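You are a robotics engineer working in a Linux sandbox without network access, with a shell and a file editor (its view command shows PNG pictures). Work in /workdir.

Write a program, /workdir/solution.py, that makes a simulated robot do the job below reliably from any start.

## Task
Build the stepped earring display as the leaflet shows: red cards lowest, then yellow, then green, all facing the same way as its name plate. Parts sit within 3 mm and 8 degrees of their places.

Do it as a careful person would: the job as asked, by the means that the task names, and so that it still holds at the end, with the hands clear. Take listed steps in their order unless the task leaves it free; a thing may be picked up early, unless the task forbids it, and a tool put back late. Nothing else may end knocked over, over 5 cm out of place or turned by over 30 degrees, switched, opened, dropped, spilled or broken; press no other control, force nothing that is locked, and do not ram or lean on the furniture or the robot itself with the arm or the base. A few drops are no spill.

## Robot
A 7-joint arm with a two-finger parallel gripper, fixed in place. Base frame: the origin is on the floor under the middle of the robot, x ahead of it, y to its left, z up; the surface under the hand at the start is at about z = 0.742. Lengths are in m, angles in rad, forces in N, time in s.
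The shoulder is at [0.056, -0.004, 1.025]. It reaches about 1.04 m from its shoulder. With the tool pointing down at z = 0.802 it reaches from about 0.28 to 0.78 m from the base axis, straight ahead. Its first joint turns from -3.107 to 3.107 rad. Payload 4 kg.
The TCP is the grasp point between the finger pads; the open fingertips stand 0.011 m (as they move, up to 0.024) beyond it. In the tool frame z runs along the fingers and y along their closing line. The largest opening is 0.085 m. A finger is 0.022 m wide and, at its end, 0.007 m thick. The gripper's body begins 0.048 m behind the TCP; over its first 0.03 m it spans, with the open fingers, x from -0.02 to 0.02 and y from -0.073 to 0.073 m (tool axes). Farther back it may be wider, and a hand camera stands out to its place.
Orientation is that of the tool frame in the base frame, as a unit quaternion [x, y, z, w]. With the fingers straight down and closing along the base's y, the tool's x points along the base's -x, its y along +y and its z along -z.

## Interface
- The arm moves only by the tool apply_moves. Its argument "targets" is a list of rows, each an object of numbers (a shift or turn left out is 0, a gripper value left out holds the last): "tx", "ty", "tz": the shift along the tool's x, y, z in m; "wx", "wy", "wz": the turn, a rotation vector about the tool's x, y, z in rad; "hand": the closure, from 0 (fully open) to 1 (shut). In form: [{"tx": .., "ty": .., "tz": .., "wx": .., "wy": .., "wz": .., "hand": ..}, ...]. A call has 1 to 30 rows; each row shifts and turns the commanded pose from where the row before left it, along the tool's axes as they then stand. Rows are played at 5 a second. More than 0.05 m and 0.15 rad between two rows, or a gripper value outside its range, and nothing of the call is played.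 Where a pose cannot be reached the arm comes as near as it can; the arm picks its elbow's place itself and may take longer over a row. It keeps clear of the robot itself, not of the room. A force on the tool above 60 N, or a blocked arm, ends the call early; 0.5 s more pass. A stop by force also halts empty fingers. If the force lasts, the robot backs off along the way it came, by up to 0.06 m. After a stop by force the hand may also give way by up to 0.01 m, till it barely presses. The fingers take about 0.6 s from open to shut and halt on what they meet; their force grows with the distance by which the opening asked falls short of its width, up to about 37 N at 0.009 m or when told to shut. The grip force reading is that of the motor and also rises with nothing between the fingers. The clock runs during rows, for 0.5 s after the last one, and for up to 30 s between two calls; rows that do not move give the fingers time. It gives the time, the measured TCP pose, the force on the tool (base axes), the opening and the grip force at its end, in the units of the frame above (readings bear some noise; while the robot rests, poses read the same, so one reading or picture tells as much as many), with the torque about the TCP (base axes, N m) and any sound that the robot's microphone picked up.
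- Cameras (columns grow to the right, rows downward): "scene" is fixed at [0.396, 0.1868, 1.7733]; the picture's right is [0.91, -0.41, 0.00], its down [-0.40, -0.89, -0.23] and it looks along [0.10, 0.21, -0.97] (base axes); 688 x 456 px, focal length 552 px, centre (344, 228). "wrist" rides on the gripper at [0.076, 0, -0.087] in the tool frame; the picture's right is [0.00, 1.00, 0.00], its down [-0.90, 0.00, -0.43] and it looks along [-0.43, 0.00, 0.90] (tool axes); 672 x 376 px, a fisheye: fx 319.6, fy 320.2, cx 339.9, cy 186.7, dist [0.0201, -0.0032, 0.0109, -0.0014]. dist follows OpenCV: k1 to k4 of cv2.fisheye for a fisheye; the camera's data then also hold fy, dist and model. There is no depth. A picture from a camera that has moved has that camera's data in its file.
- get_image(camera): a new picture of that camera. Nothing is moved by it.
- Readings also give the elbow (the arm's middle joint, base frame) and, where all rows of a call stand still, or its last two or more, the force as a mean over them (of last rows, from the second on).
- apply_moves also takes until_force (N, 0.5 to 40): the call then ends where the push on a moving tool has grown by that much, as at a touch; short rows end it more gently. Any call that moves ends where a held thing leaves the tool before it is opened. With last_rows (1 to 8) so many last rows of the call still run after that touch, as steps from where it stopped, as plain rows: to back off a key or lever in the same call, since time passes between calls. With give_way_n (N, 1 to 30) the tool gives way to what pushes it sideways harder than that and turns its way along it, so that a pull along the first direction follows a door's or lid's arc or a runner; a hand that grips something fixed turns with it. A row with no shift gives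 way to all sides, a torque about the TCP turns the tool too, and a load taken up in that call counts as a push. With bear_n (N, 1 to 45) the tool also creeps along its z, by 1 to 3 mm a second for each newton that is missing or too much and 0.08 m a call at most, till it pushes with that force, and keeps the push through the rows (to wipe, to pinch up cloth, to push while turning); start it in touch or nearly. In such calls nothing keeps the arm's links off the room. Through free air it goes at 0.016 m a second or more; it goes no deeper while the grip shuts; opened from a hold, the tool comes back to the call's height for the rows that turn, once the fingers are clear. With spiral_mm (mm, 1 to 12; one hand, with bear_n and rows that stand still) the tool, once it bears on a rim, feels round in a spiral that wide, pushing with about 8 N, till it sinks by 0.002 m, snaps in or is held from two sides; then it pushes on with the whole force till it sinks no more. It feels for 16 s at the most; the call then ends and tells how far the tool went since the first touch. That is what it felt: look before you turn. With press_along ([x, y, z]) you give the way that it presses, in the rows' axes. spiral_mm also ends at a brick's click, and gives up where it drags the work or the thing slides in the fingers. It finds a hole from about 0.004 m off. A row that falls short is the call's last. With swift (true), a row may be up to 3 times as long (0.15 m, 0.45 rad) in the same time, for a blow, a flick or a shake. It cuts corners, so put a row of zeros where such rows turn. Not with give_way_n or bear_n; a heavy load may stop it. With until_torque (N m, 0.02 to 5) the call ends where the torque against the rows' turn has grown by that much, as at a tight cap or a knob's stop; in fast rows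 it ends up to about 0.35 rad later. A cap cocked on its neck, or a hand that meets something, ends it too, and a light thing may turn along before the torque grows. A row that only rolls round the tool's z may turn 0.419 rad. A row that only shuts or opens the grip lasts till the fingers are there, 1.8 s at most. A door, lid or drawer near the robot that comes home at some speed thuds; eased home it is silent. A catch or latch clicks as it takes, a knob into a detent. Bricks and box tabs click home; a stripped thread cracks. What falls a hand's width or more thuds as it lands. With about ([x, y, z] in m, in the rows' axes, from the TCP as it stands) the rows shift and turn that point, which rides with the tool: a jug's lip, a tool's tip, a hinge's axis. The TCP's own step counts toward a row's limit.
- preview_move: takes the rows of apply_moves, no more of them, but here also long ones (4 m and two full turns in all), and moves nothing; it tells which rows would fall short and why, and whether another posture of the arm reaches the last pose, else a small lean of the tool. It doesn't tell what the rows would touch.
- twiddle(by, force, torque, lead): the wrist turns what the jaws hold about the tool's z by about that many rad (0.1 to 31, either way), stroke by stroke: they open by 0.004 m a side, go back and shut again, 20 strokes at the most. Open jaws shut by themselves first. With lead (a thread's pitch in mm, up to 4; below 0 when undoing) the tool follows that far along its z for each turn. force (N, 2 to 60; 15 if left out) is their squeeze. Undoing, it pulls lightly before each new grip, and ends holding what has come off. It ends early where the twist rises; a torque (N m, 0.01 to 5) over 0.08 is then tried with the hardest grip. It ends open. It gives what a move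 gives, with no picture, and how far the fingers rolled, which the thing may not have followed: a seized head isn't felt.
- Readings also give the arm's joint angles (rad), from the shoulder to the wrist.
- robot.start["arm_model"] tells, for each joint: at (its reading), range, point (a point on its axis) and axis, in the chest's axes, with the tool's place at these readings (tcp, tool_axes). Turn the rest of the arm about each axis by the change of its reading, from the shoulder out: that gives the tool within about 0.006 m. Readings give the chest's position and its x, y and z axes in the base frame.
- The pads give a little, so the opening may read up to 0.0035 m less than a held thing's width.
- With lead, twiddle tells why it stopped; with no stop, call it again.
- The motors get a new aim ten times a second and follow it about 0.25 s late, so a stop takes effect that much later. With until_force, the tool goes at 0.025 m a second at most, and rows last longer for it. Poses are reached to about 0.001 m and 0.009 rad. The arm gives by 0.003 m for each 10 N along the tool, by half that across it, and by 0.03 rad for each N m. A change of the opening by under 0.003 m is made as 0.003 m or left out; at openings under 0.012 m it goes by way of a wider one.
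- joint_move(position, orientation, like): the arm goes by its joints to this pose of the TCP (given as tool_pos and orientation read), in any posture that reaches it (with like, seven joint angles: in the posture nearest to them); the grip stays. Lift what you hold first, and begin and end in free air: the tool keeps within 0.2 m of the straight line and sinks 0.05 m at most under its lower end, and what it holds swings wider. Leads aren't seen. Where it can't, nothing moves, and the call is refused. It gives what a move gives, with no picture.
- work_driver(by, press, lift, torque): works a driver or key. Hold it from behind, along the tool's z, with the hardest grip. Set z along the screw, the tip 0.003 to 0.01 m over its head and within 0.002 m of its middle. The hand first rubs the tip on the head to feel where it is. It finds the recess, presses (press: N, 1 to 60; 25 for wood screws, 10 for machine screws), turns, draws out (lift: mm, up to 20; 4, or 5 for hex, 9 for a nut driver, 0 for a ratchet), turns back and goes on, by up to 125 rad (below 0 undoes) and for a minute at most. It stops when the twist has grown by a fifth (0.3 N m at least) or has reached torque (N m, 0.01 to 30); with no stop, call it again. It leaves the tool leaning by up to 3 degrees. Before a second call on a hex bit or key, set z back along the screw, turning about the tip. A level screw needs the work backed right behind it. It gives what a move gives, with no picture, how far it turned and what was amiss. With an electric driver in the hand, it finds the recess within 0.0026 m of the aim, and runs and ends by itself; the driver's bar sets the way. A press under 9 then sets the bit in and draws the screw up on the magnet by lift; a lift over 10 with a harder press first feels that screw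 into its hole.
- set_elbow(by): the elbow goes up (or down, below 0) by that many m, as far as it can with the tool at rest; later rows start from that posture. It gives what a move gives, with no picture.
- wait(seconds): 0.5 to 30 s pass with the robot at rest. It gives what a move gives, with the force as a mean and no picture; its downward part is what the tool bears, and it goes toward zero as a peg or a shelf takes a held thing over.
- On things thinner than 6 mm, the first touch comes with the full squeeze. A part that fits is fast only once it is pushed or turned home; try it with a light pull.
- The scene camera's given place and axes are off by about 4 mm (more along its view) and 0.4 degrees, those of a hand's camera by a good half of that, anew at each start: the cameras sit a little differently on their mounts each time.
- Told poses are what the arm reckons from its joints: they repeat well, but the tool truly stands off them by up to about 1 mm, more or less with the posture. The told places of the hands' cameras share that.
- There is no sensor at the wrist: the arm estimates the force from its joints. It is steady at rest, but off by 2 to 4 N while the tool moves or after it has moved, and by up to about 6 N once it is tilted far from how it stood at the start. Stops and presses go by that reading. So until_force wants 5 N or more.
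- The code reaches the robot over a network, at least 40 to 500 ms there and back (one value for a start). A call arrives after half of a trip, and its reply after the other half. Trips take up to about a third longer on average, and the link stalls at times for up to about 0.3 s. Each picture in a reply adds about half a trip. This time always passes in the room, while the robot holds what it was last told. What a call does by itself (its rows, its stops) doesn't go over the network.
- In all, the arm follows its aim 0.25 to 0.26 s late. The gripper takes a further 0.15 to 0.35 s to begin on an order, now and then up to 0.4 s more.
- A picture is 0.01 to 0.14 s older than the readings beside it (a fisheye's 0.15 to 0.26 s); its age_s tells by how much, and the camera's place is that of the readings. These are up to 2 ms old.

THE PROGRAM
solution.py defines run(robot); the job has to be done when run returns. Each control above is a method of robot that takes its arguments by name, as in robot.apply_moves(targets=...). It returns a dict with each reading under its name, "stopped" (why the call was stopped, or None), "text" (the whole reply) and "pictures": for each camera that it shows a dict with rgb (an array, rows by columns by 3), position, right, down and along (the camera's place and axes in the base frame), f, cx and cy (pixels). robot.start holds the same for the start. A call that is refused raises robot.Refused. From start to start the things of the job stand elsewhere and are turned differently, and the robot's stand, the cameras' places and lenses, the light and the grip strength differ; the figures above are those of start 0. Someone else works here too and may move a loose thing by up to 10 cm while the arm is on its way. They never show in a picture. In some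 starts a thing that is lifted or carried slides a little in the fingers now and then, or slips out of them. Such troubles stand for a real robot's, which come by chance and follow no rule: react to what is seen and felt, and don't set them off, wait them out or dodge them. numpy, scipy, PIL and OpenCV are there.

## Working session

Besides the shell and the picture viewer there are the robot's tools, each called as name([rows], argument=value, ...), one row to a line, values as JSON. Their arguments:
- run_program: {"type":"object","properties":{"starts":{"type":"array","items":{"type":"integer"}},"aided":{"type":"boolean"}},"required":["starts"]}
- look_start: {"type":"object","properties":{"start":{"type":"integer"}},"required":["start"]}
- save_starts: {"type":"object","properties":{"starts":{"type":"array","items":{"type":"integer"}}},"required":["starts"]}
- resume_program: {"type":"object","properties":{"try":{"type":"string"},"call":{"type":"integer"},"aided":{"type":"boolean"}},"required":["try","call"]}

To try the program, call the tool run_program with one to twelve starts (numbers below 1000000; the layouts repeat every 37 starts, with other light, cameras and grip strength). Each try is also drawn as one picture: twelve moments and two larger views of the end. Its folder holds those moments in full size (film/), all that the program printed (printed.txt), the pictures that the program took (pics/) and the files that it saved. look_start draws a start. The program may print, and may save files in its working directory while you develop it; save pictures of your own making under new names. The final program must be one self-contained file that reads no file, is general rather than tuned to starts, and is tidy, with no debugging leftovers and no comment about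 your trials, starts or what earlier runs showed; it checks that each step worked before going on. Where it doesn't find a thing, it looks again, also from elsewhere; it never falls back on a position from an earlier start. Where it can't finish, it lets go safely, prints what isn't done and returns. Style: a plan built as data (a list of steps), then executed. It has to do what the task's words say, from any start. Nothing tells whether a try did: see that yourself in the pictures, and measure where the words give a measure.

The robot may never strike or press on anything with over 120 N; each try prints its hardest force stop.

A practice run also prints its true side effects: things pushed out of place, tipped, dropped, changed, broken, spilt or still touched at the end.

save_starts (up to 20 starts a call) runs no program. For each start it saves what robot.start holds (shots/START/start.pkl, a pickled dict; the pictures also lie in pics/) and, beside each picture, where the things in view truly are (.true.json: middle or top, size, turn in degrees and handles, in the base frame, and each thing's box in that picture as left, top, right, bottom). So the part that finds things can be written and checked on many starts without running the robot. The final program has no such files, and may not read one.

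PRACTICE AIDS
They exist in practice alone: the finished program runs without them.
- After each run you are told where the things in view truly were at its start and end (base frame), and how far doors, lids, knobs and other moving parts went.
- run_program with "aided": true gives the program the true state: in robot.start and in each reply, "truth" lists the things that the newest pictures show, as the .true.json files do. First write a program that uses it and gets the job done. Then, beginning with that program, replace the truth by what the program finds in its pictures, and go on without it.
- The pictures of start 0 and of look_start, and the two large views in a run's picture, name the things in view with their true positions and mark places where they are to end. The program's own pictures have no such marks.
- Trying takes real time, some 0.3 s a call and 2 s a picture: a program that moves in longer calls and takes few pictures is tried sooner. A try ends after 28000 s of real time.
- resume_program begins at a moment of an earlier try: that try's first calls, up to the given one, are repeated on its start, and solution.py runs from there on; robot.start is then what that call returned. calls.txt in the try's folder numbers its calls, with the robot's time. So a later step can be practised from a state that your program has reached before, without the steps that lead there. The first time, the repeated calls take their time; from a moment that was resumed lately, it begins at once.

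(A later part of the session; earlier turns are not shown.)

```bash
cd /workdir && cat src/70_grasp.py src/75_slide.py src/90_plan.py
```

```text
# ---------------------------------------------------------------- choosing a grasp

LET_GO = 0.014            # how much the jaws open to leave a part
ROUND_RAIL = 0.05         # the opening with which they go round a standing rail
COMPASS = np.arange(12) * np.pi / 6
BLOCKED = 3.0             # the cost of a pose from which on the hand may touch something

# pick, put: the tool's poses; origin, seat: the part's poses that go with them
Grasp = namedtuple("Grasp", "cost opening pick origin put seat")
Option = namedtuple("Option", "cost tool frame opening")
NO_GRASP = Grasp(np.inf, None, None, None, None, None)

# sides: turns about z that the hand may take; symmetry: how many of them leave the part the same;
# offsets: grip places along x; spare: how much wider than the part the jaws may come down
Handling = namedtuple("Handling", "sides symmetry offsets spare")
HANDLING = {"post": Handling(1, 24, (0,), (0.022, 0.01)),
            "rail": Handling(1, 2, (0, -0.025, 0.025, -0.05, 0.05), (0.016, 0.009, 0.005)),
            "card": Handling(2, 1, (0,), (0.026, 0.01))}


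def holds(shape):
    """Ways to hold a part: the tool's pose in the part's frame, and how awkward that is."""
    handling = HANDLING[shape.family]
    tips = {"post": [max(0.006, shape.height - 0.03)], "rail": [0.0035, 0.0085], "card": [0.0425, 0.051]}
    for side, offset, (rank, lowest), pitch in itertools.product(
            range(handling.sides), handling.offsets, enumerate(tips[shape.family]), np.linspace(-0.72, 0.72, 13)):
        height = lowest + 0.008 * np.cos(pitch) + 0.011 * abs(np.sin(pitch))
        hold = tool_pose((offset, 0, height), side * np.pi) @ turn(y=pitch) @ shift(z=0.008 - fingertip(shape.width))
        yield hold, abs(pitch) + 2 * pitch ** 2 + 16 * abs(offset) + 3 * rank


def rail_holds(shape):
    """Ways to hold a rail whichever face is up; those in which it is easily stood on its end cost less."""
    for roll, side, (hold, cost) in itertools.product(RAIL_ROLLS, (0, np.pi), holds(shape)):
        yield roll @ turn(z=side) @ hold, cost / 2 + 2.5 * (0.6 - hold[2, 0])


def side_holds(shape):
    """Ways to hold a fallen card or post from any side; those in which a post could be stood up cost less."""
    if shape.family == "card":
        grips = itertools.product((0, 0.014, -0.014), (0.015, 0.008))
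    else:
        grips = itertools.product((0, shape.height / 5, -shape.height / 5), [0.009])
    for side, (offset, bite), pitch in itertools.product((0, np.pi), grips, np.arange(-11, 13) * np.pi / 12):
        sine, cosine = max(abs(np.sin(pitch)), 0.01), max(abs(np.cos(pitch)), 0.01)
        to_end = shape.height / 2 - offset * np.sign(np.cos(pitch))
        if shape.family == "card":
            beyond = bite - min(0.022 / sine, to_end / cosine)
        else:
            beyond = (bite - 0.011 * cosine) / sine if sine > 0.6 else min(0.002, 0.02 - to_end)
        hold = tool_pose((0, 0, shape.height / 2 + offset), side) @ turn(y=pitch)
        hold = hold @ shift(z=beyond - fingertip(shape.width))
        if shape.family == "card":
            cost = 1.5 * (bite < 0.01)
        else:
            cost = 0.6 * abs(pitch) if apply(hold, hand_skin(shape.width))[:, 2].min() > 0.002 else 3
        yield hold, cost + 25 * abs(offset)


def end_holds(shape):
    """Ways to hold a post by its ends, for where there is no room beside it. It lies with its x up."""
    length = shape.height + PIN
    for side, aside, pitch in itertools.product((-1, 1), (0, 0.004, -0.004), np.linspace(-0.5, 0.5, 5)):
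        hold = shift(y=aside, z=length / 2) @ turn(y=np.pi / 2) @ tool_pose((0, 0, 0), side * np.pi / 2) @ turn(y=pitch)
        yield hold @ shift(z=0.008 - 0.011 * abs(pitch) - fingertip(length)), 3.2 + abs(pitch) + 100 * abs(aside)


def width_between(part, tool):
    """How wide a part is between the jaws."""
    return float(np.ptp(part.skin @ tool[:3, 1]))


def crowding(bench, tool, opening, others):
    """0 where the hand stands well clear of everything, BLOCKED and more where it touches something."""
    points, top = apply(tool, hand_skin(opening)), bench.top
    points = points[points[:, 2] < max(bench.table + 0.25, tool[2, 3])]
    heights = points[:, 2] - bench.table
    low = points[heights < max(0.16, heights.min() + 0.02)]
    gap = min((part.gap(low) for part in others if part.gap([tool[:3, 3]]) < 0.25), default=1.0)
    ground = np.minimum(np.maximum(heights, -top.inland(points)), np.maximum(heights - BOARD, top.from_holder(points)))
    things = top.from_things(points) + 0.07 * (heights > 0.125)
    return (BLOCKED * ramp(gap, 0.012, 0) ** 2 + 2000 * max(0.0, 0.001 - min(gap, ground.min()))
            + 60 * max(0.0, 0.015 - things.min()))


def awkwardness(bench, tool, opening):
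    strain = bench.arm.strain(tool)
    return strain if strain == np.inf else strain + crowding(bench, tool, opening, bench.others())


def best_option(bench, shape, frame, hold, spares, others, pivot=None):
    """The easiest way to have the hand at a part in this pose, leaning the part where the arm is short."""
    options = [Option(np.inf, None, None, None)]
    count = HANDLING[shape.family].symmetry
    for turned in (frame @ turn(z=2 * np.pi * k / count) for k in range(count)):
        toward_robot = np.sign(turned[:3, 1] @ bench.arm.outward(frame[:3, 3]))
        for lean in np.arange(0, 0.01 if shape.family == "post" else 0.26, 0.0125):
            leaning = leant(turned, toward_robot * lean, pivot or shape.depth / 2)
            tool = leaning @ hold
            cost = max(bench.arm.strain(tool), bench.arm.strain(leaning @ shift(z=0.017) @ hold)) + 40 * lean
            if cost < np.inf:
                for rank, spare in enumerate(spares):
                    opening = shape.width + spare
                    extra = 0.4 * rank + crowding(bench, tool, opening, others)
                    options.append(Option(cost + extra, tool, leaning, opening))
                    if extra < 0.4 * (rank + 1):
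                        break
                break
    return min(options, key=lambda option: option.cost)


def plan_grasp(bench, part, seat, spares=None, pivot=None):
    """The hold that is easiest both where the part stands and at its seat."""
    best, others = NO_GRASP, bench.others(part)
    for hold, cost in sorted(holds(part.shape), key=lambda pair: pair[1]):
        if cost >= best.cost:
            break
        pick = best_option(bench, part.shape, part.pose, hold, spares or HANDLING[part.shape.family].spare, others, pivot)
        if cost + pick.cost < best.cost:
            put = best_option(bench, part.shape, seat, hold, (LET_GO,), others, pivot)
            if cost + pick.cost + put.cost < best.cost:
                best = Grasp(cost + pick.cost + put.cost, pick.opening, pick.tool, pick.frame, put.tool, put.frame)
    return best


def plan_side_grasp(bench, part):
    """The easiest way to pick up a fallen part, whether or not it could be seated so."""
    grasps = [NO_GRASP]
    ways = {"rail": [rail_holds], "card": [side_holds], "post": [side_holds, end_holds]}[part.shape.family]
    for (hold, cost), spare in itertools.product(itertools.chain(*(way(part.shape) for way in ways)), (0.016, 0.007)):
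        tool = part.pose @ hold
        if tool[2, 2] < -0.5:
            opening = min(width_between(part, tool) + spare, WIDEST)
            cost += awkwardness(bench, tool, opening) + 0.5 * (1 + tool[2, 2]) + 0.4 * (spare < 0.01)
            grasps.append(Grasp(cost, opening, tool, part.pose, None, None))
    return min(grasps, key=lambda grasp: grasp.cost)


def room(bench, points):
    """How much bare table there is round the places under some points."""
    top, places = bench.top, np.column_stack([points[:, :2], np.full(len(points), bench.table)])
    gaps = [part.solids[0].gap(apply(inverse(part.pose), places)) for part in bench.others()]
    return np.min([top.from_things(places), top.from_holder(places), top.inland(places) - 0.02, *gaps], axis=0)


def free_spots(bench, count):
    """The roomiest places on the table within easy reach, the best first."""
    top, arm = bench.top, bench.arm
    places = top.grid[::20, ::20][top.top[::20, ::20]]
    way, reach = (np.linalg.norm(places - point, axis=1) for point in (arm.tool[:3, 3], arm.shoulder))
    return places[np.argsort(0.05 * way + 0.1 * abs(reach - 0.6) - np.minimum(room(bench, places), 0.08))[:count]]


def resting(held, spot, tool):
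    """The tool's pose, turned like tool, in which the held part rests on a spot."""
    tool = pose(spot, tool[:3, :3])
    return raised(tool, spot[2] - apply(tool, held.skin)[:, 2].min())


def plan_set_down(bench):
    """A tool pose that has the held part on a free spot.

    A post is stood up where the hand allows; else it is laid across the robot's line of sight,
    where it can be taken at a slant. A card is left to sink on its back.
    """
    def cost(rank, tool):
        lengthwise = abs((tool @ held.pose)[:3, 2] @ bench.arm.outward(tool[:3, 3]))
        cramped = 200 * max(0.0, 0.03 - room(bench, apply(tool, held.skin)).min())
        return BLOCKED * rank + 2 * lengthwise + cramped + awkwardness(bench, tool, opening)

    held, is_rail = bench.held, bench.held.kind == "rail"
    opening = min(width_between(held, np.eye(4)) + LET_GO, WIDEST)
    if held.shape.family == "card":
        face_up = turn(x=0.7 * np.sign(held.pose[1, 1]))
        stances = [[tool_pose((0, 0, 0), angle) @ face_up for angle in COMPASS]]
    else:
        stances = [[turn(z=angle) @ inverse(held.pose) for angle in COMPASS],
                   [tool_pose((0, 0, 0), angle) for angle in COMPASS if not is_rail]]
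    options = [(rank + 0.02 * order, resting(held, spot, tool))
               for order, spot in enumerate(free_spots(bench, 20 if is_rail else 8))
               for rank, tools in enumerate(stances) for tool in tools]
    return min(options, key=lambda option: cost(*option))[1]


def plan_turn_over(bench):
    """Tool poses that lead from having the held rail on its end on a free spot, up it, to a hold from above."""
    def way_up(low):
        end = apply(low, held.middle) + RAIL_LENGTH / 2 * UP
        return [low, raised(low, end[2] - low[2, 3]), tool_pose(end, arm.bearing(low[:3, 3]) + arm.roll(low))]

    def cost(path):
        return sum(awkwardness(bench, tool, ROUND_RAIL) for tool in path) - 10 * room(bench, path[0][None, :3, 3])[0]

    arm, held = bench.arm, bench.held
    on_end = turn(y=np.copysign(np.pi / 2, held.pose[2, 0] + 0.01 * held.pose[0, 0])) @ inverse(held.pose)
    path = min((way_up(resting(held, spot, turn(z=angle) @ on_end))
                for spot in free_spots(bench, 20) for angle in COMPASS), key=cost)
    if cost(path) > BLOCKED:
        raise Trouble("there is no room to turn the rail over")
    return path


# ---------------------------------------------------------------- sliding a card that lies flat
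# Such a card is slid until its top end stands out over the table's edge, and is taken there by its faces.
# A place is the x and y of the card's middle and the heading of its top end.

BERTH = 0.32              # how far to the robot's right the card is taken off the edge
OVERHANG = 0.0235
PRESSING = 0.016          # the opening of the fingers that bear on the card
HEADINGS, STRIDE = 24, 3  # the grid on which a way is sought: headings, and cells of the chart to a step

# tool: where the fingertips meet the card; stroke: the card's shift in x and y and its turn
Slide = namedtuple("Slide", "cost tool stroke opening")


def place_of(card):
    return np.array([*card.middle[:2], np.arctan2(card.pose[1, 2], card.pose[0, 2])])


def place_at_edge(top, along, overhang):
    return np.array([*apply(top.edge, (along, CARD_HEIGHT / 2 - overhang, 0))[:2], heading(top.edge) - np.pi / 2])


def hindrance(bench, card):
    """The cost of a metre of sliding for each heading, counted from the card's own, and each grid cell."""
    top, under = bench.top, ndimage.binary_dilation(bench.top.footprint(card.skin), iterations=2)
    walls, steps = top.things.copy(), np.zeros_like(under)
    for mask, height in [(top.holder, bench.table + BOARD),
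                         *((top.footprint(part.skin), part.pose[2, 3] + part.shape.height) for part in bench.others())]:
        if height < card.middle[2] + 0.01 and (mask & under).any():
            steps |= mask
        else:
            walls |= ndimage.binary_dilation(mask)
    offsets = CELL * (np.stack(np.meshgrid(range(61), range(61)), -1) - 30)
    costs = []
    for angle in place_of(card)[2] + np.arange(HEADINGS // 2) * 2 * np.pi / HEADINGS:
        outside = (np.abs(offsets @ turn(z=angle)[:2, :2]) - (CARD_HEIGHT / 2, 0.022)).max(-1)
        wall, near, step, brink = (
            cv2.filter2D(np.float32(mask), -1, kernel / kernel.sum())[::STRIDE, ::STRIDE]
            for mask, margin in ((walls, 0.001), (walls | steps | ~top.top, 0.022), (steps, 0.001), (~top.top, 0.001))
            for kernel in [ramp(outside, margin, -0.001)])
        costs.append(1 + 100 * ramp(wall, 0, 0.1) + 100 * wall + 4 * ramp(near, 0, 0.15) + 3 * ramp(step, 0, 0.05)
                     + 100 * brink)
    return np.pad(np.array(costs * 2)[:, :-1, :-1], ((0, 0), (0, 1), (0, 1)), constant_values=1e5)


def plan_stroke(bench, card, goal):
    """The first straight stroke of the cheapest way to a place: a shift in x and y, and a turn."""
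    def cost_of(cells):
        lengths = np.linalg.norm(np.diff(cells, axis=0) * metres, axis=1)
        return lengths * ndimage.map_coordinates(costs, (cells[1:] + cells[:-1]).T / 2, order=1, mode="grid-wrap")

    costs, start = hindrance(bench, card), place_of(card)
    scale = np.array([STRIDE * CELL, STRIDE * CELL, 2 * np.pi / HEADINGS])
    metres = scale[::-1] * [0.03, 1, 1]
    first, last = (np.rint((place - [*bench.top.corner[:2], start[2]]) / scale).astype(int)[::-1] for place in (start, goal))
    nodes = np.arange(costs.size).reshape(costs.shape)
    moves = np.array([(1, 0, 0), (0, 1, 0), (0, 0, 1), (0, 1, 1), (0, 1, -1)])
    here, there = np.tile(nodes.ravel(), len(moves)), np.ravel([np.roll(nodes, move, (0, 1, 2)) for move in moves])
    weights = np.repeat(np.linalg.norm(moves * metres, axis=1), costs.size) * (costs.flat[here] + costs.flat[there])
    route, end = ([np.ravel_multi_index(cell, costs.shape, mode="wrap")] for cell in (first, last))
    onward = dijkstra(csr_matrix((weights, (here, there))), directed=False, indices=end[0], return_predecessors=True)[1]
    while onward[route[-1]] >= 0:
        route.append(onward[route[-1]])
    cells = np.column_stack(np.unravel_index(route, costs.shape)).astype(float)
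    cells[:, 0] = np.unwrap(cells[:, 0] * scale[2]) / scale[2]
    spent = np.cumsum([0, *cost_of(cells)])
    reach = max(k for k in range(len(cells)) if cost_of(np.linspace(cells[0], cells[k], 100)).sum() < spent[k] + 0.06)
    stroke = (cells[reach] - cells[0])[::-1] * scale
    print("  route %d of %d cost %.2f" % (reach, len(cells) - 1, spent[-1]), mm(stroke))  # DEBUG
    return stroke


def swept(T, card, stroke):
    """The poses that T passes through as it rides with a card through a stroke."""
    middle, count = pose(card.middle), int(max(np.hypot(*stroke[:2]) / 0.02, abs(stroke[2]) / 0.3)) + 2
    return [moved(middle, part * [1, 1, 0], part * UP) @ inverse(middle) @ T for part in np.linspace(0, stroke, count)]


def presses(bench, card, stroke):
    """Ways to slide a card with the fingertips bearing on it."""
    for lean, (x, z), roll in itertools.product(
            (0, 0.25, -0.25, 0.5, -0.5), ((0, 0), (0, -0.01), (0, 0.01), (0.009, 0), (-0.009, 0)), np.arange(8) * np.pi / 4):
        spot = card.pose @ shift(x, 0, CARD_HEIGHT / 2 + z)
        tool = tool_pose(spot[:3, 3] + (0.002 + 0.011 * abs(np.sin(lean))) * UP, place_of(card)[2] + roll)
        brink = min(bench.top.inland(T[:3, 3]) for T in swept(spot, card, stroke))
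        cost = 3 * abs(lean) + 50 * abs(x + z) + 0.2 * abs(np.sin(roll)) + 200 * max(0.0, 0.012 - brink)
        yield Slide(cost, tool @ turn(y=lean) @ shift(z=-fingertip(PRESSING)), stroke, PRESSING)


def pushes(card, way, length):
    """Ways to push a sloping card off what it leans on, with the shut fingers behind its edge."""
    frame = pose(card.middle, (0, 0, np.arctan2(way[1], way[0])))
    points = apply(inverse(frame), card.skin)
    for lean, aside, roll in itertools.product(
            ((0, 0, 0), (0, 0.45, 0), (0, -0.3, 0), (0.35, 0, 0), (-0.35, 0, 0)),
            (0, 0.011, -0.011, 0.021, -0.021), np.arange(4) * np.pi / 2):
        band = points[np.abs(points[:, 1] - aside) < 0.011]
        if len(band):
            rear = band[band[:, 0] < band[:, 0].min() + 0.006]
            tool = tool_pose((0, 0, 0), roll, lean) @ shift(z=-fingertip(0.0))
            hand = apply(tool, hand_skin(0.0))
            tips = hand[hand[:, 2] < hand[:, 2].min() + 0.009]
            by = (rear[:, 0].min() - tips[:, 0].max() - 0.003, aside, rear[:, 2].max() - tips[:, 2].min())
            yield Slide(np.abs(lean).sum() + 30 * abs(aside), frame @ moved(tool, by), length * frame[:3, 0], 0.0)


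def plan_slide(bench, card, stroke, stalls):
    """How to get a card on along a stroke. After stalls, other ways than the best one come first."""
    downhill = card.pose[:3, 1] * np.sign(card.pose[2, 1]) * [1, 1, 0]
    way = unit(stroke * [1, 1, 0])
    if card.middle[2] > bench.table + 0.005:
        stroke = stroke * 0.12 / max(0.12, np.hypot(*stroke[:2]))
    choices = [presses(bench, card, stroke)] if downhill @ way < 0.12 and np.linalg.norm(downhill) < 0.55 else []
    if np.linalg.norm(downhill) > 0.1:
        level = np.cross(UP, downhill) * (1 if np.cross(UP, downhill) @ way > 0 else -1)
        choices += [pushes(card, downhill, 0.04), pushes(card, level, 0.05), pushes(card, -level, 0.05)]
    for slides in (choices * 2)[stalls % len(choices):]:
        best = Slide(2 * BLOCKED, None, None, None)
        for slide in slides:
            worst = 0.0
            for tool in swept(slide.tool, card, slide.stroke):
                if slide.cost + worst < best.cost:
                    worst = max(worst, awkwardness(bench, tool, slide.opening))
            best = min(best, slide._replace(cost=slide.cost + worst), key=lambda slide: slide.cost)
        if best.tool is not None:
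            print("  press" if best.opening else "  push", "%.1f" % best.cost, mm(best.stroke), "lean %.2f" % (np.pi - tilt(best.tool)))  # DEBUG
            return best
    raise Trouble(f"the fingers cannot get at the fallen {card.kind}")


# ---------------------------------------------------------------- the plan

PASSES = 3                # how often the plan is gone through at most

Step = namedtuple("Step", "name action arguments")


def fitting(kind, where, x, row, z):
    """The step that fits one part; rows are counted from the name plate: 0, 1, 2."""
    return Step(f"fit the {where} {kind}", Builder.fit_part, (kind, (x, (row - 1) * ROW_PITCH, BOARD + z)))


PLAN = [
    Step("find the parts", Builder.survey, ()),
    *[fitting(kind, where, x, row, 0)
      for kind, row in (("tall post", 2), ("short post", 1))
      for where, x in (("left", -PIN_X), ("right", PIN_X))],
    fitting("rail", "front", 0, 0, 0),
    Step("draw the display within easy reach", Builder.draw_nearer, ()),
    fitting("rail", "middle", 0, 1, RISE),
    fitting("rail", "back", 0, 2, 2 * RISE),
    *[fitting(kind, where, x, row, row * RISE + SLOT_FLOOR)
      for kind, row in (("green card", 2), ("yellow card", 1), ("red card", 0))
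      for where, x in (("left", -SLOT_PITCH), ("middle", 0), ("right", SLOT_PITCH))],
    Step("set the cards upright", Builder.straighten, ()),
    Step("check the display", Builder.check, ()),
]


def execute(builder, plan):
    """Carries out what is still open of a plan. Gives the steps that have failed, with the reasons."""
    failed = []
    for step in plan:
        try:
            if failed:
                builder.rise()
            step.action(builder, *step.arguments)
        except Trouble as trouble:
            builder.note(trouble)
            failed.append(f"{step.name} ({trouble})")
            if not builder.bench.top:
                return [*failed, "all further steps"]
    return failed


def run(robot):
    builder = Builder(robot)
    for _ in range(PASSES):
        failed = execute(builder, PLAN)
        if not failed:
            print("The display is built.")
            return
        execute(builder, [Step("let go and draw back", Builder.withdraw, ())] * 2)
    print("Not done:", *failed, sep="\n  ")
```

```bash
cd /workdir && sed -n 1,310p src/80_builder.py
```

```text
# ---------------------------------------------------------------- handling

TRAVEL = 0.165            # the empty hand crosses the table at this height
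TOUCH = 8.0               # N
SEATING_TOUCH = 7.0
HOME = 0.004              # a part that stops lower than this over its seat is in
TOLERANCE = 0.003
ATTEMPTS = 6
LONGEST_PULL = 0.043      # the display is never drawn farther than this

# The tries at seating a part: how far aside it is aimed along the seat's x and y, whether it is
# felt in by a spiral, and whether its place in the fingers is measured anew after a miss.
Trial = namedtuple("Trial", "x y spiral then_sound", defaults=(0, 0, False, False))
PIN_TRIALS = (Trial(), Trial(), Trial(spiral=True), Trial(spiral=True), Trial(spiral=True))
CARD_TRIALS = (Trial(), Trial(), Trial(x=0.0009), Trial(x=-0.0009), Trial(y=0.0006), Trial(y=-0.0006, then_sound=True),
               Trial(x=0.0018), Trial(x=-0.0018), Trial(spiral=True, then_sound=True), Trial(spiral=True))


def mm(values):  # DEBUG
    return np.round(np.asarray(values) * 1000, 1)  # DEBUG


def rel(T, S):  # DEBUG
    return mm(np.concatenate(difference(inverse(S) @ T, np.eye(4))))  # DEBUG


class Builder:
    """Carries out the steps of the plan."""

    def __init__(self, robot):
        self.bench = Bench(robot)
        self.arm = self.bench.arm
        self.fitted = {}            # the parts of the display by their places
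        self.pulled = False
        self.held_for_seat = False  # whether the held part was taken in a way in which it can be seated
        self.hopeless = Counter()   # how often it has not worked to pick up a fallen part, by kind

    def survey(self):
        if not self.bench.top:
            self.bench.survey()
        print("mount", rel(self.bench.mount, np.eye(4)), "table %.4f" % self.bench.table, len(self.bench.loose))  # DEBUG

    # moving about

    def headroom(self, tool):
        """How far the tool has to rise from a pose to pass over things; a load is kept low."""
        bench = self.bench
        points = apply(tool, hand_skin(0.0))
        if not bench.held:
            return bench.table + TRAVEL - points[:, 2].min()
        points = np.vstack([points[::7], apply(tool @ bench.held.pose, skin(bench.held.kind))])
        floor = bench.table + np.where(np.minimum(bench.top.from_things(points), bench.top.from_holder(points)) < 0.01, 0.08, 0.02)
        for part in bench.others():
            top = apply(part.pose, skin(part.kind))[:, 2].max()
            level = np.column_stack([points[:, :2], np.full(len(points), part.middle[2])])
            near = part.shape.solids[0].gap(apply(inverse(part.pose), level)) < 0.045
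            floor[near] = np.maximum(floor[near], top)
        return float((floor + 0.018 - points[:, 2]).max())

    def travel(self, goal, **how):
        """Goes up, across and down to goal, or as near to it as the arm reaches."""
        arm = self.arm
        across = [arm.aim, *arm.arc(arm.aim, goal)]
        heights = np.array([T[2, 3] + max(0.0, self.headroom(T)) for T in across])
        heights = np.minimum(np.maximum.accumulate(heights), np.maximum.accumulate(heights[::-1])[::-1])
        across = [raised(T, z - T[2, 3]) for T, z in zip(across, ndimage.maximum_filter1d(heights, 3))]
        up, down = ([raised(T, height) for height in np.arange(0, high[2, 3] - T[2, 3] - 0.001, 0.035)]
                    for T, high in ((arm.aim, across[0]), (goal, across[-1])))
        over, down = ([arm.within_reach(T) for T in path] for path in (up[1:] + across, down[::-1]))
        if not (self.bench.held and down):
            arm.follow(over + down, rest=2, **how)
        elif arm.follow(over, **how) or arm.follow(down, step=0.01, rest=2, touch=12.0):
            raise Trouble("the part has met something on its way down")

    def high_view(self, tool, target, **how):
        """A picture of a target from travelling height, with the tool turned as given."""
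        over = pose(target, tool[:3, :3]) @ shift(x=-0.055, z=-0.09)
        self.travel(over @ shift(z=max(0.0, self.headroom(over)) / min(over[2, 2], -0.5)), **how)
        return self.bench.snap()

    def close_view(self, tool, **how):
        self.travel(tool, **how)
        return self.bench.snap()

    def rise(self):
        """Lifts the hand clear of everything; where its wrist is at a stop, it is turned upright on the way."""
        arm, top = self.arm, self.bench.table + 0.26
        try:
            arm.follow([arm.within_reach(raised(arm.aim, by)) for by in np.arange(0.01, top - arm.aim[2, 3], 0.02)], rest=1)
        except FellShort:
            place = (*arm.aim[:2, 3], top)
            arm.swing(tool_pose(place, arm.bearing(place) + 0.7 * arm.roll(arm.aim)))
        if not self.bench.held:
            arm.set_opening(WIDEST)

    # the display

    def bearers(self, kind, place):
        """The posts or the rail on which a part is to sit."""
        family = {"rail": "post", "card": "rail"}.get(SHAPES[kind].family)
        return [part for part in self.bench.built if part.shape.family == family
                and abs(apply(inverse(self.bench.base.pose), part.middle)[1] - place[1]) < 0.01]

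    def seat(self, kind, place):
        """The pose in which a part sits at its place, going by the parts that bear it."""
        base, bearers = self.bench.base, self.bearers(kind, place)
        if not bearers:
            return base.pose @ shift(*place)
        if kind == "rail":
            ends = [post.middle for post in bearers]
        else:
            ends = apply(bearers[0].pose, [(-PIN_X, 0, 0), (PIN_X, 0, 0)])
        left, right = sorted(apply(inverse(base.pose), ends), key=lambda end: end[0])
        line_of_row = pose((*(left + right)[:2] / 2, place[2]), (0, 0, np.arctan2(*(right - left)[1::-1])))
        return base.pose @ line_of_row @ shift(x=place[0])

    def follow_display(self, views):
        """Measures where the display stands now."""
        bench = self.bench
        before = bench.base.pose
        fit(views, [bench.built], LEVEL, bench.loose)
        print("  display", rel(bench.base.pose, before), "%.2f" % agreement(views, bench.built, bench.loose))  # DEBUG
        if agreement(views[-1:], bench.built, bench.loose) < 0.35:
            carry(bench.built, before)
            raise Trouble("the display is not where it was")

    def follow_part(self, views, part):
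        """Measures where a part stands now."""
        if part in self.bench.built:
            return self.follow_display(views)
        others = self.bench.others(part)
        before = part.pose  # DEBUG
        fit(views, [[part]], SLIDING if part.slotted or len(views) == 1 else LEVEL, others)
        print("  part", views[-1].index, rel(part.pose, before), "%.2f" % agreement(views[-1:], [part], others))  # DEBUG
        if agreement(views[-1:], [part], others) < 0.3:
            raise Trouble(f"the {part.kind} is not where it was")

    def feel_grip(self):
        """Reads from the opening whether the part is still held, or a post only by its pin."""
        held, opening = self.bench.held, self.arm.opening
        if not 0.0007 < opening < width_between(held, np.eye(4)) + 0.008:
            raise Dropped(f"the {held.kind} has slipped out of the fingers")
        if held.shape.family == "post" and opening < POST_RADIUS:
            pad = apply(inverse(held.pose), finger_boxes(opening)[0].skin(0.004))
            lowest = pad[np.hypot(*pad[:, :2].T) < POST_RADIUS, 2].min(initial=held.shape.height)
            held.pose = held.pose @ shift(z=lowest - held.shape.height)

    def follow_held(self, view):
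        """Measures how the part lies in the fingers. A card shows only edge-on and is measured by touch."""
        held = self.bench.held
        self.feel_grip()
        if held.shape.family != "card":
            view.held.pose = view.tool @ held.pose
            before = view.held.pose  # DEBUG
            fit_in_hand(view, view.held)
            print("  held", view.index, rel(view.held.pose, before), "%.2f" % agreement([view], [view.held]), mm(self.arm.opening), "SLID" * (distance(view.held.pose, before) > 0.001))  # DEBUG
            held.pose = inverse(view.tool) @ view.held.pose

    # taking a part

    def approach(self, part, grasp):
        """Brings the open fingers round a part. Gives its pose as the grasp sees it."""
        arm = self.arm
        hold, stance = inverse(grasp.origin) @ grasp.pick, inverse(part.pose) @ grasp.origin
        print(" take cost %.1f pitch %.0f lean %.1f %.1f" % (grasp.cost, np.degrees(np.arcsin(hold[2, 0])), np.degrees(tilt(grasp.origin)), np.degrees(tilt(grasp.seat))))  # DEBUG
        views = [self.high_view(grasp.pick, part.middle, opening=0.06)]
        self.follow_part(views, part)
        above = skin(part.kind)[:, 2].max() + 0.012 - apply(hold, hand_skin(0.0))[:, 2].min()
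        views.append(self.close_view(part.pose @ stance @ shift(z=above) @ hold))
        self.follow_part(views, part)
        origin = part.pose @ stance
        arm.follow([arm.within_reach(origin @ shift(z=above) @ hold)], rest=2, opening=grasp.opening)
        if arm.follow([origin @ shift(z=0.02) @ hold, origin @ hold], step=0.005, touch=TOUCH):
            raise Trouble(f"the fingers have met something beside the {part.kind}")
        return origin

    def reach_for(self, part, grasp):
        """Brings the open fingers round a fallen part, along their own direction."""
        self.travel(grasp.pick @ shift(z=-0.035), opening=grasp.opening)
        if self.arm.follow([grasp.pick @ shift(z=-0.025), grasp.pick], step=0.004, touch=TOUCH):
            self.arm.go(self.arm.aim @ shift(z=-0.03), step=0.01)
            raise Trouble(f"the fingers have met something beside the {part.kind}")
        return grasp.origin

    def shut_on(self, part, planned):
        """Shuts the fingers, which draws a part to their middle. Gives it in the tool's frame."""
        arm, width = self.arm, width_between(part, planned)
        arm.set_opening(0)
        print("  shut", mm(arm.opening), mm(width), arm.reading["ft_force"])  # DEBUG
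        if abs(arm.opening - width) > min(0.004, 0.7 * width):
            self.let_go(-arm.tool[:3, 2])
            raise Trouble(f"the fingers have missed the {part.kind}")
        held = Part(part.kind, pose((inverse(arm.tool) @ part.pose)[:3, 3], (inverse(planned) @ part.pose)[:3, :3]))
        return Part(part.kind, shift(y=-held.middle[1]) @ held.pose)

    def grip(self, part, grasp):
        origin = self.reach_for(part, grasp) if part in self.bench.lost else self.approach(part, grasp)
        return self.shut_on(Part(part.kind, origin), origin @ inverse(grasp.origin) @ grasp.pick)

    def take(self, part, grasp):
        bench, arm = self.bench, self.arm
        bench.held, self.held_for_seat = self.grip(part, grasp), grasp.put is not None
        (bench.lost if part in bench.lost else bench.loose).remove(part)
        across = grasp.pick[:3, 1]
        arm.shift_by(0.02 * unit(UP - 0.9 * across[2] * across), step=0.005, rest=2)
        self.follow_held(bench.snap())

    def let_go(self, axis):
        """Opens the fingers and draws them off along an axis."""
        arm = self.arm
        self.bench.lose_held()
        arm.set_opening(arm.opening + LET_GO)
        arm.follow([arm.within_reach(moved(arm.aim, height * axis)) for height in (0.02, 0.05)], step=0.01, rest=2)

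    # a part that has fallen

    def touch_down(self, tool):
        """Carries the held part to about a pose and lowers it there until it rests on the table."""
        self.travel(raised(tool, 0.06))
        if not self.arm.go(raised(tool, 0.015), step=0.004, touch=TOUCH):
            self.arm.go(raised(tool, -0.008), step=0.002, touch=5.0)
        print("  touched", mm(self.arm.tool[2, 3] - tool[2, 3]))  # DEBUG

    def turn_over(self):
        """Stands the held rail on its end, turns it by its top until the slots face the hand, and takes it again."""
        bench, arm = self.bench, self.arm
        low, high, top = plan_turn_over(bench)
        rail = Part("rail", low @ bench.held.pose)
        angle = wrap(np.arctan2(*-low[1::-1, 2]) - np.arctan2(*rail.pose[1::-1, 2]))
        first = moved(top, spin=-angle * (angle * arm.roll(top) > 0) * UP)
        last = moved(first, spin=angle * UP)
        print("  over", mm(low[:3, 3]), "%.1f %.1f %.1f" % (arm.roll(low), arm.roll(first), arm.roll(last)))  # DEBUG
        self.touch_down(low)
        arm.set_opening(ROUND_RAIL)
        arm.follow([high, top, *arm.arc(top, first)], step=0.02, rest=2)
        bench.held = self.shut_on(rail, first)
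        arm.follow([*(raised(T, 0.004) for T in (first, *arm.arc(first, last))), last], step=0.002, rest=2)
        rail.pose = last @ bench.held.pose
        arm.set_opening(ROUND_RAIL)
        arm.follow([*arm.arc(last, top), high, low], step=0.02, rest=2)
        bench.held = self.shut_on(rail, low)
        arm.shift_by(0.02 * UP, step=0.005)

    def set_down(self):
        """Puts the held part on a free spot of the table, a rail with its slots up."""
        self.feel_grip()
        if self.bench.held.kind == "rail" and self.bench.held.pose[2, 2] > -0.5:
            self.turn_over()
        tool = plan_set_down(self.bench)
        print("  set down", mm(tool[:3, 3]), tool[2, :3], (tool @ self.bench.held.pose)[2, :3])  # DEBUG
        self.touch_down(tool)
        self.let_go(-tool[:3, 2])
        self.rise()

    def measure_at_edge(self, views, card):
        """Measures a card that lies flat on the table, and the table's edge beside it."""
        top, others = self.bench.top, self.bench.others()
        half, normal = shift(z=CARD_HEIGHT / 2), card.pose[:3, 1] * np.sign(card.pose[2, 1])
        lying = moved(card.pose @ half, (self.bench.table + 0.0012 - card.middle[2]) * UP, np.cross(normal, UP))
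        card.pose = lying @ inverse(half)
        fit(views, [[card]], LYING, others, radius=2)
        edge = Part("table edge", top.edge @ shift(x=BERTH))
        views = [view for view in views if top.inland(view.eye) > 0]
        fit(views, [[edge]], ACROSS, [card], radius=8)
        print("  edge", len(views), rel(edge.pose, top.edge @ shift(x=BERTH)), agreement(views, [edge], [card]))  # DEBUG
        if agreement(views, [edge], [card]) < 0.3:
            raise Trouble("the table's edge cannot be made out")
        top.edge = edge.pose @ shift(x=-BERTH)

    def bear_down(self, tool):
        """Lowers the fingertips to about a pose, until they bear lightly on something. Tells whether they do."""
        arm = self.arm
        for _ in range(3):
            if not arm.go(raised(tool, -0.008), step=0.0015, touch=5.0):
                return False
            at_touch = arm.reading["ft_force"][2]
            print("  touched", mm(arm.tool[2, 3] - tool[2, 3]), at_touch, end="")  # DEBUG
            arm.shift_by(-0.002 * UP, rest=1)
            print(" F", arm.reading["ft_force"][2])  # DEBUG
            if arm.reading["ft_force"][2] > at_touch + 1:
                break
        return True

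    def slide(self, card, stroke, stalls):
        """Slides a lying card, the fingertips either on it or behind it."""
        arm, slide = self.arm, plan_slide(self.bench, card, stroke, stalls)
        self.travel(raised(slide.tool, card.skin[:, 2].max() - card.middle[2] + 0.012), opening=slide.opening)
        if not slide.opening and arm.go(raised(slide.tool, -0.006), step=0.0015, touch=5.0):
            arm.shift_by(0.0008 * UP, rest=1)
        if not slide.opening or self.bear_down(slide.tool):
            start = arm.aim
            arm.follow(swept(start, card, slide.stroke), step=0.005, touch=12.0 if slide.opening else TOUCH)
            print("  slid", mm(distance(arm.aim, start)), "stopped" * bool(arm.reading["stopped"]))  # DEBUG
            card.pose = arm.aim @ inverse(start) @ card.pose
        arm.shift_by(0.012 * UP, step=0.003)
        self.rise()

    def band_is_outward(self, card, grasp):
        """Looks from below at the end of a card that stands out over the edge, face down."""
        self.travel(raised(grasp.pick @ shift(z=-0.04), -0.07), opening=0.0)
        view = self.bench.snap()
        print("  below", view.index, band_share([view], card, []))  # DEBUG
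        return band_share([view], card, []) > 0.3

    def work_to_edge(self, card, views, seat, stalls):
        """One step on a lying card's way to the table's edge, where it is taken."""
        top = self.bench.top
        along, inland, _ = apply(inverse(top.edge), card.middle)
        askew = abs(wrap(place_at_edge(top, 0, 0)[2] - place_of(card)[2]))
        if abs(along - BERTH) > 0.04 or inland > 0.09 or askew > 0.6:
```

```bash
cd /workdir && sed -n 311,600p src/80_builder.py
```

```text
            return self.slide(card, plan_stroke(self.bench, card, place_at_edge(top, BERTH, -0.025)), stalls)
        self.measure_at_edge(views, card)
        stroke = wrap(place_at_edge(top, along, OVERHANG) - place_of(card))
        print("  at edge", mm(0.03 - top.inland(card.middle)), mm(stroke))  # DEBUG
        if top.inland(card.middle) > CARD_HEIGHT / 2 - OVERHANG + 0.003 or askew > 0.1:
            return self.slide(card, stroke, stalls)
        grasp = plan_grasp(self.bench, card, seat)
        print("  grasp %.1f" % grasp.cost)  # DEBUG
        if grasp.cost == np.inf:
            raise Trouble("the hand cannot get at the table's edge")
        if card.pose[2, 1] < 0 or self.band_is_outward(card, grasp):
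            return self.take(card, grasp)
        card.pose = turned_over(card)[2].pose
        self.rise()

    def recover(self, part, seat):
        """Works on a fallen part until it stands among the others or is held ready for its seat."""
        bench, family = self.bench, part.shape.family
        self.rise()
        trail = []
        while len(trail) < 16:
            print("RESCUE", part.kind, self.arm.reading["t"])  # DEBUG
            views = bench.seek(part, [points.mean(0) for points in trail[-1:]])
            stalls = sum(np.abs(part.skin - earlier).max() < 0.008 for earlier in trail)
            trail.append(part.skin)
            if family != "card" and tilt(part.pose) < 0.15 and part.pose[2, 3] < bench.table + 0.005:
                bench.lost.remove(part)
                bench.loose.append(Part(part.kind, raised(levelled(part.pose), bench.table - part.pose[2, 3])))
                return fit_standing(views, bench.loose[-1], bench.others(bench.loose[-1]))
            direct, sideways = plan_grasp(bench, part, seat), plan_side_grasp(bench, part)
            print("  direct %.1f side %.1f" % (direct.cost, sideways.cost))  # DEBUG
            if (direct.cost < np.inf and direct.pick[2, 2] < -0.4
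                    and crowding(bench, direct.pick, direct.opening, bench.others()) < BLOCKED):
                self.take(part, direct)
            elif sideways.cost < 2.3 * BLOCKED:
                self.take(part, sideways)
                self.set_down()
                part = bench.lost[-1]
            elif family == "card" and stalls < 4:
                self.work_to_edge(part, views, seat, stalls)
            else:
                break
            if bench.held:
                return
        raise Trouble(f"the fallen {part.kind} cannot be picked up")

    # seating it

    def height_over(self, seat):
        arm = self.arm  # DEBUG
        print("  down", rel(arm.tool @ self.bench.held.pose, seat), arm.reading["ft_force"], arm.reading["moment"])  # DEBUG
        return (inverse(seat) @ self.arm.tool @ self.bench.held.pose)[2, 3]

    def press_home(self, seat, spiral):
        """Lowers the held part into its seat until it touches. Tells how high over it that is."""
        arm, held = self.arm, self.bench.held
        axis, depth = seat[:3, 2], held.shape.depth
        home = pose(arm.tool[:3, 3] + difference(seat, arm.tool @ held.pose)[0], arm.aim[:3, :3])
        heights = [depth + 0.007, depth + 0.005, *np.arange(depth + 0.0035, -0.008, -0.0012)]
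        arm.follow([moved(home, height * axis) for height in heights], step=0.004, touch=SEATING_TOUCH)
        height = self.height_over(seat)
        if spiral and HOME < height < depth + HOME:
            arm.feel_in(-axis)
            height = self.height_over(seat)
        return height

    def sound(self, seat):
        """Sets the held card on the rail in front of its slot, to find how far it has slid."""
        arm, held = self.arm, self.bench.held
        start = arm.aim
        beside = moved(start, -0.006 * seat[:3, 1])
        if arm.follow([beside, raised(beside, -0.03)], step=0.002, touch=TOUCH):
            slide = (arm.tool @ held.pose)[2, 3] - seat[2, 3] - SLOT_DEPTH
            print("  SLID by touch", mm(slide))  # DEBUG
            held.pose, start = held.pose @ shift(z=-slide), raised(start, slide)
        arm.follow([raised(arm.aim, 0.01), arm.within_reach(start)], step=0.005, rest=2)

    def put(self, kind, place):
        bench, arm, held = self.bench, self.arm, self.bench.held
        self.feel_grip()
        seat, is_card = self.seat(kind, place), held.shape.family == "card"
        option = best_option(bench, held.shape, seat, inverse(held.pose), (LET_GO,), bench.others())
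        if option.tool is None:
            raise Trouble(f"the seat of the {kind} is out of reach")
        stance = inverse(seat) @ option.frame
        hover = stance @ shift(z=held.shape.depth + (0.016 if is_card else 0.01))
        view = self.high_view(option.tool, seat[:3, 3])
        self.follow_held(view)
        self.follow_display([view])
        self.travel(self.seat(kind, place) @ hover @ inverse(held.pose))
        for trial in CARD_TRIALS if is_card else PIN_TRIALS:
            view = bench.snap()
            self.follow_held(view)
            self.follow_display([view])
            if is_card:
                fit([view], [self.bearers(kind, place)], IN_SEAT, bench.others(), radius=2)
            seat = self.seat(kind, place)
            height = self.press_home(seat @ shift(trial.x, trial.y) @ stance, trial.spiral)
            if height < HOME + 0.0015 * (is_card and trial.spiral):
                return self.let_go((seat @ stance)[:3, 2])
            arm.follow([arm.within_reach(seat @ hover @ shift(z=z) @ inverse(held.pose)) for z in (-0.008, 0.008, 0)],
                       step=0.005, rest=2)
            if is_card and (trial.then_sound or height > SLOT_DEPTH + 0.003):
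                self.sound(seat)
        raise Trouble(f"the {kind} does not go into its seat")

    def confirm(self, kind, place, views):
        """Whether a part of this kind is in its seat; if so it joins the display."""
        bench = self.bench
        fit(views, [bench.built], LEVEL, bench.loose)
        part = Part(kind, self.seat(kind, place), slotted=SHAPES[kind].family == "card")
        if part.slotted:
            fit(views, [self.bearers(kind, place)], IN_SEAT, [part, *bench.others()], radius=2)
            part.pose = self.seat(kind, place)
            fit_in_slot(views, part, bench.others())
        else:
            fit(views, [[part]], IN_SEAT, bench.others(), radius=3)
        nominal = bench.base.pose @ shift(*place)  # DEBUG
        print(" PLACED", views[-1].index, rel(part.pose @ shift(z=part.shape.height / 2), nominal @ shift(z=part.shape.height / 2)), "%.2f %.2f" % (agreement(views, [part], bench.others()), agreement(views[-1:], [part], bench.others())))  # DEBUG
        if agreement(views, [part], bench.others()) < {"post": 0.35, "card": 0.42, "rail": 0.68}[part.shape.family]:
            return False
        bench.built.append(part)
        bench.forget_found()
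        self.fitted[place] = part
        return True

    def fetch(self, kind, seat):
        """Takes a part for a seat: a fallen one first, and of the rails the nearest, to make room at the base."""
        bench = self.bench
        if bench.strays(kind) and (self.hopeless[kind] < 3 or not any(part.kind == kind for part in bench.loose)):
            self.hopeless[kind] += 1
            self.recover(bench.strays(kind)[-1], seat)
            self.hopeless[kind] = 0
        if not bench.held:
            plans = [(part, plan_grasp(bench, part, seat)) for part in bench.loose if part.kind == kind]
            plans = [(part, grasp) for part, grasp in plans if grasp.cost < np.inf]
            if not plans:
                raise Trouble(f"no {kind} is found within reach")
            self.take(*min(plans, key=lambda plan: plan[1].cost + 150 * bench.base.gap([plan[0].middle]) * (kind == "rail")))

    def is_seated(self, kind, place):
        """Looks at a part that has just been let go, from close by and from above."""
        seat = self.seat(kind, place)
        aside = -0.055 * np.sign(seat[:3, 1] @ self.arm.outward(seat[:3, 3])) * (SHAPES[kind].family == "card")
        views = [self.bench.snap(), self.high_view(self.arm.aim, apply(seat, (0, aside, 0)), opening=0.06)]
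        return self.confirm(kind, place, views)

    def try_to_fit(self, kind, place, attempt):
        """One attempt at a part. After the first, the empty hand looks the whole table over anew."""
        bench = self.bench
        if bench.held and (bench.held.kind != kind or not self.held_for_seat or attempt % 3 == 2):
            self.set_down()
        if bench.held:
            bench.find_display([self.high_view(self.arm.aim, bench.base.middle)])
        elif attempt:
            self.rise()
            views = bench.look_again(attempt)
            if self.confirm(kind, place, views):
                return
            bench.take_stock(views)
        if not bench.held:
            self.fetch(kind, self.seat(kind, place))
        self.put(kind, place)
        if not self.is_seated(kind, place):
            raise Trouble(f"the {kind} is not seen in its seat")

    def fit_part(self, kind, place):
        if place in self.fitted:
            return
        print(kind, np.array(place), self.arm.reading["t"])  # DEBUG
        if kind == "rail" and place[2] > BOARD and len(self.bearers(kind, place)) < 2:
            raise Trouble("a post is missing")
        if SHAPES[kind].family == "card" and [part.kind for part in self.bench.built].count("rail") < KIT["rail"]:
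            raise Trouble("a rail is missing")
        for attempt in range(ATTEMPTS):
            try:
                return self.try_to_fit(kind, place, attempt)
            except Trouble as trouble:
                self.note(trouble)
        raise Trouble(f"{ATTEMPTS} attempts have failed")

    def note(self, trouble):
        print(f"Noticed: {trouble}.")
        if isinstance(trouble, Dropped):
            self.bench.lose_held()

    def draw_nearer(self):
        """Where the far row is at the end of the arm's reach, pulls the display closer by its rail."""
        bench, arm = self.bench, self.arm
        corners = apply(bench.base.pose, list(itertools.product((-SLOT_PITCH, SLOT_PITCH), (-ROW_PITCH, ROW_PITCH), [0.14])))
        short = max(np.linalg.norm(arm.wrist(tool_pose(corner, 0))) for corner in corners) + 0.015 - arm.span
        cards = [part for part in bench.loose if part.slotted]
        rail = bench.built[-1]
        if short < 0.008 or rail.kind != "rail" or not cards or self.pulled or bench.held:
            return
        way = unit(np.median([card.pose[:3, 1] for card in cards], axis=0))
        way = unit(-np.sign(way @ arm.outward(rail.middle)) * way + 0.08 * unit((rail.middle - cards[0].middle) * [1, 1, 0]))
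        outline = apply(bench.base.pose, skin("base"))
        room = min([1.0, *(part.gap(outline + 0.04 * way) for part in bench.loose if not part.slotted)]) + 0.025
        pull = min(1.2 * short, LONGEST_PULL, room) * way
        print("pull", mm(short), mm(room), mm(pull))  # DEBUG
        grasp = plan_grasp(bench, rail, moved(rail.pose, pull))
        if grasp.cost == np.inf:
            return
        self.grip(rail, grasp)
        start, self.pulled = arm.tool, True
        arm.shift_by(pull, step=0.004, touch=15.0)
        print("pulled", mm(difference(arm.tool, start)[0]), arm.reading["ft_force"], arm.reading["stopped"])  # DEBUG
        arm.shift_by(-0.0012 * way, rest=1)
        carry(bench.built, moved(bench.base.pose, difference(arm.tool, start)[0] * [1, 1, 0]))
        self.let_go(UP)
        views = [bench.snap(), self.high_view(arm.aim, bench.base.middle, opening=0.06)]
        self.follow_display(views)
        fit(views, [[rail]], IN_SEAT, bench.others(), radius=2)

    # finishing

    def inspect(self):
        """Measures the display from close by. A card that is not in its slot counts as lost again."""
        bench = self.bench
        self.withdraw()
        views = bench.look(bench.frame_at(bench.base.middle), CLOSE_UP)
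        bench.find_display(views)
        for rail in (part for part in bench.built if part.kind == "rail"):
            fit(views, [[rail]], IN_SEAT, bench.built, radius=2)
        for place, card in self.cards():
            card.pose = self.seat(card.kind, place)
            fit_in_slot(views, card, bench.others(card))
        for place, card in self.fitted.items():  # DEBUG
            print("CHECK", card.kind, rel(card.pose @ shift(z=card.shape.height / 2), bench.base.pose @ shift(*place) @ shift(z=card.shape.height / 2)), "%.2f" % agreement(views, [card], bench.others(card)))  # DEBUG
        print("LEAN", *["%.0f" % (1000 * tilt(card.pose)) for _, card in self.cards()], "| off", *["%.1f" % (1000 * self.offset(place)) for place, _ in self.cards()])  # DEBUG
        for place, card in self.cards():
            if agreement(views, [card], bench.others(card)) < 0.4:
                bench.built.remove(self.fitted.pop(place))
                bench.lost.append(Part(card.kind, card.pose))

    def cards(self):
        return [(place, part) for place, part in self.fitted.items() if part.slotted]

    def offset(self, place):
        """How far the middle of a fitted part is from where it belongs."""
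        part = self.fitted[place]
        return np.linalg.norm(part.middle - apply(self.bench.base.pose, place + part.shape.height / 2 * UP))

    def set_upright(self, place, card):
        """Shuts the fingers loosely round the top of a leaning card, right over its foot."""
        seat = self.seat(card.kind, place)
        card.pose = seat @ shift(y=-0.0007 * np.sign(card.pose[:3, 2] @ seat[:3, 1]), z=0.004)
        grasp = plan_grasp(self.bench, card, card.pose, spares=(0.022,), pivot=CARD_HEIGHT - 0.011)
        if grasp.cost == np.inf:
            raise Trouble(f"a leaning {card.kind} is out of reach")
        self.approach(card, grasp)
        self.arm.set_opening(card.shape.width + 0.001 + 0.014 * tilt(grasp.origin))
        print("  caged", mm(self.arm.opening), [p for p, _ in self.cards()].index(place), self.arm.reading["ft_force"])  # DEBUG
        self.let_go(grasp.origin[:3, 2])

    def straighten(self):
        for _ in range(ATTEMPTS):
            self.inspect()
            leaning = [(place, card) for place, card in self.cards()
                       if tilt(card.pose) > 0.07 or tilt(card.pose) > 0.03 and self.offset(place) > 0.7 * TOLERANCE]
            if not leaning:
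                return
            for place, card in leaning:
                try:
                    self.set_upright(place, card)
                except Trouble as trouble:
                    self.note(trouble)
                    self.rise()

    def check(self):
        self.inspect()
        faults = [f"a {part.kind} is off its place" for place, part in self.fitted.items()
                  if self.offset(place) > TOLERANCE or tilt(part.pose) > np.radians(8)]
        kinds = [part.kind for part in self.fitted.values()]
        faults += [f"a {kind} is missing" for kind in KIT if kinds.count(kind) < KIT[kind]]
        if faults:
            raise Trouble(", ".join(faults))

    def withdraw(self):
        """Puts down what is still held, and takes the hand clear."""
        self.rise()
        if self.bench.held:
            self.set_down()
```

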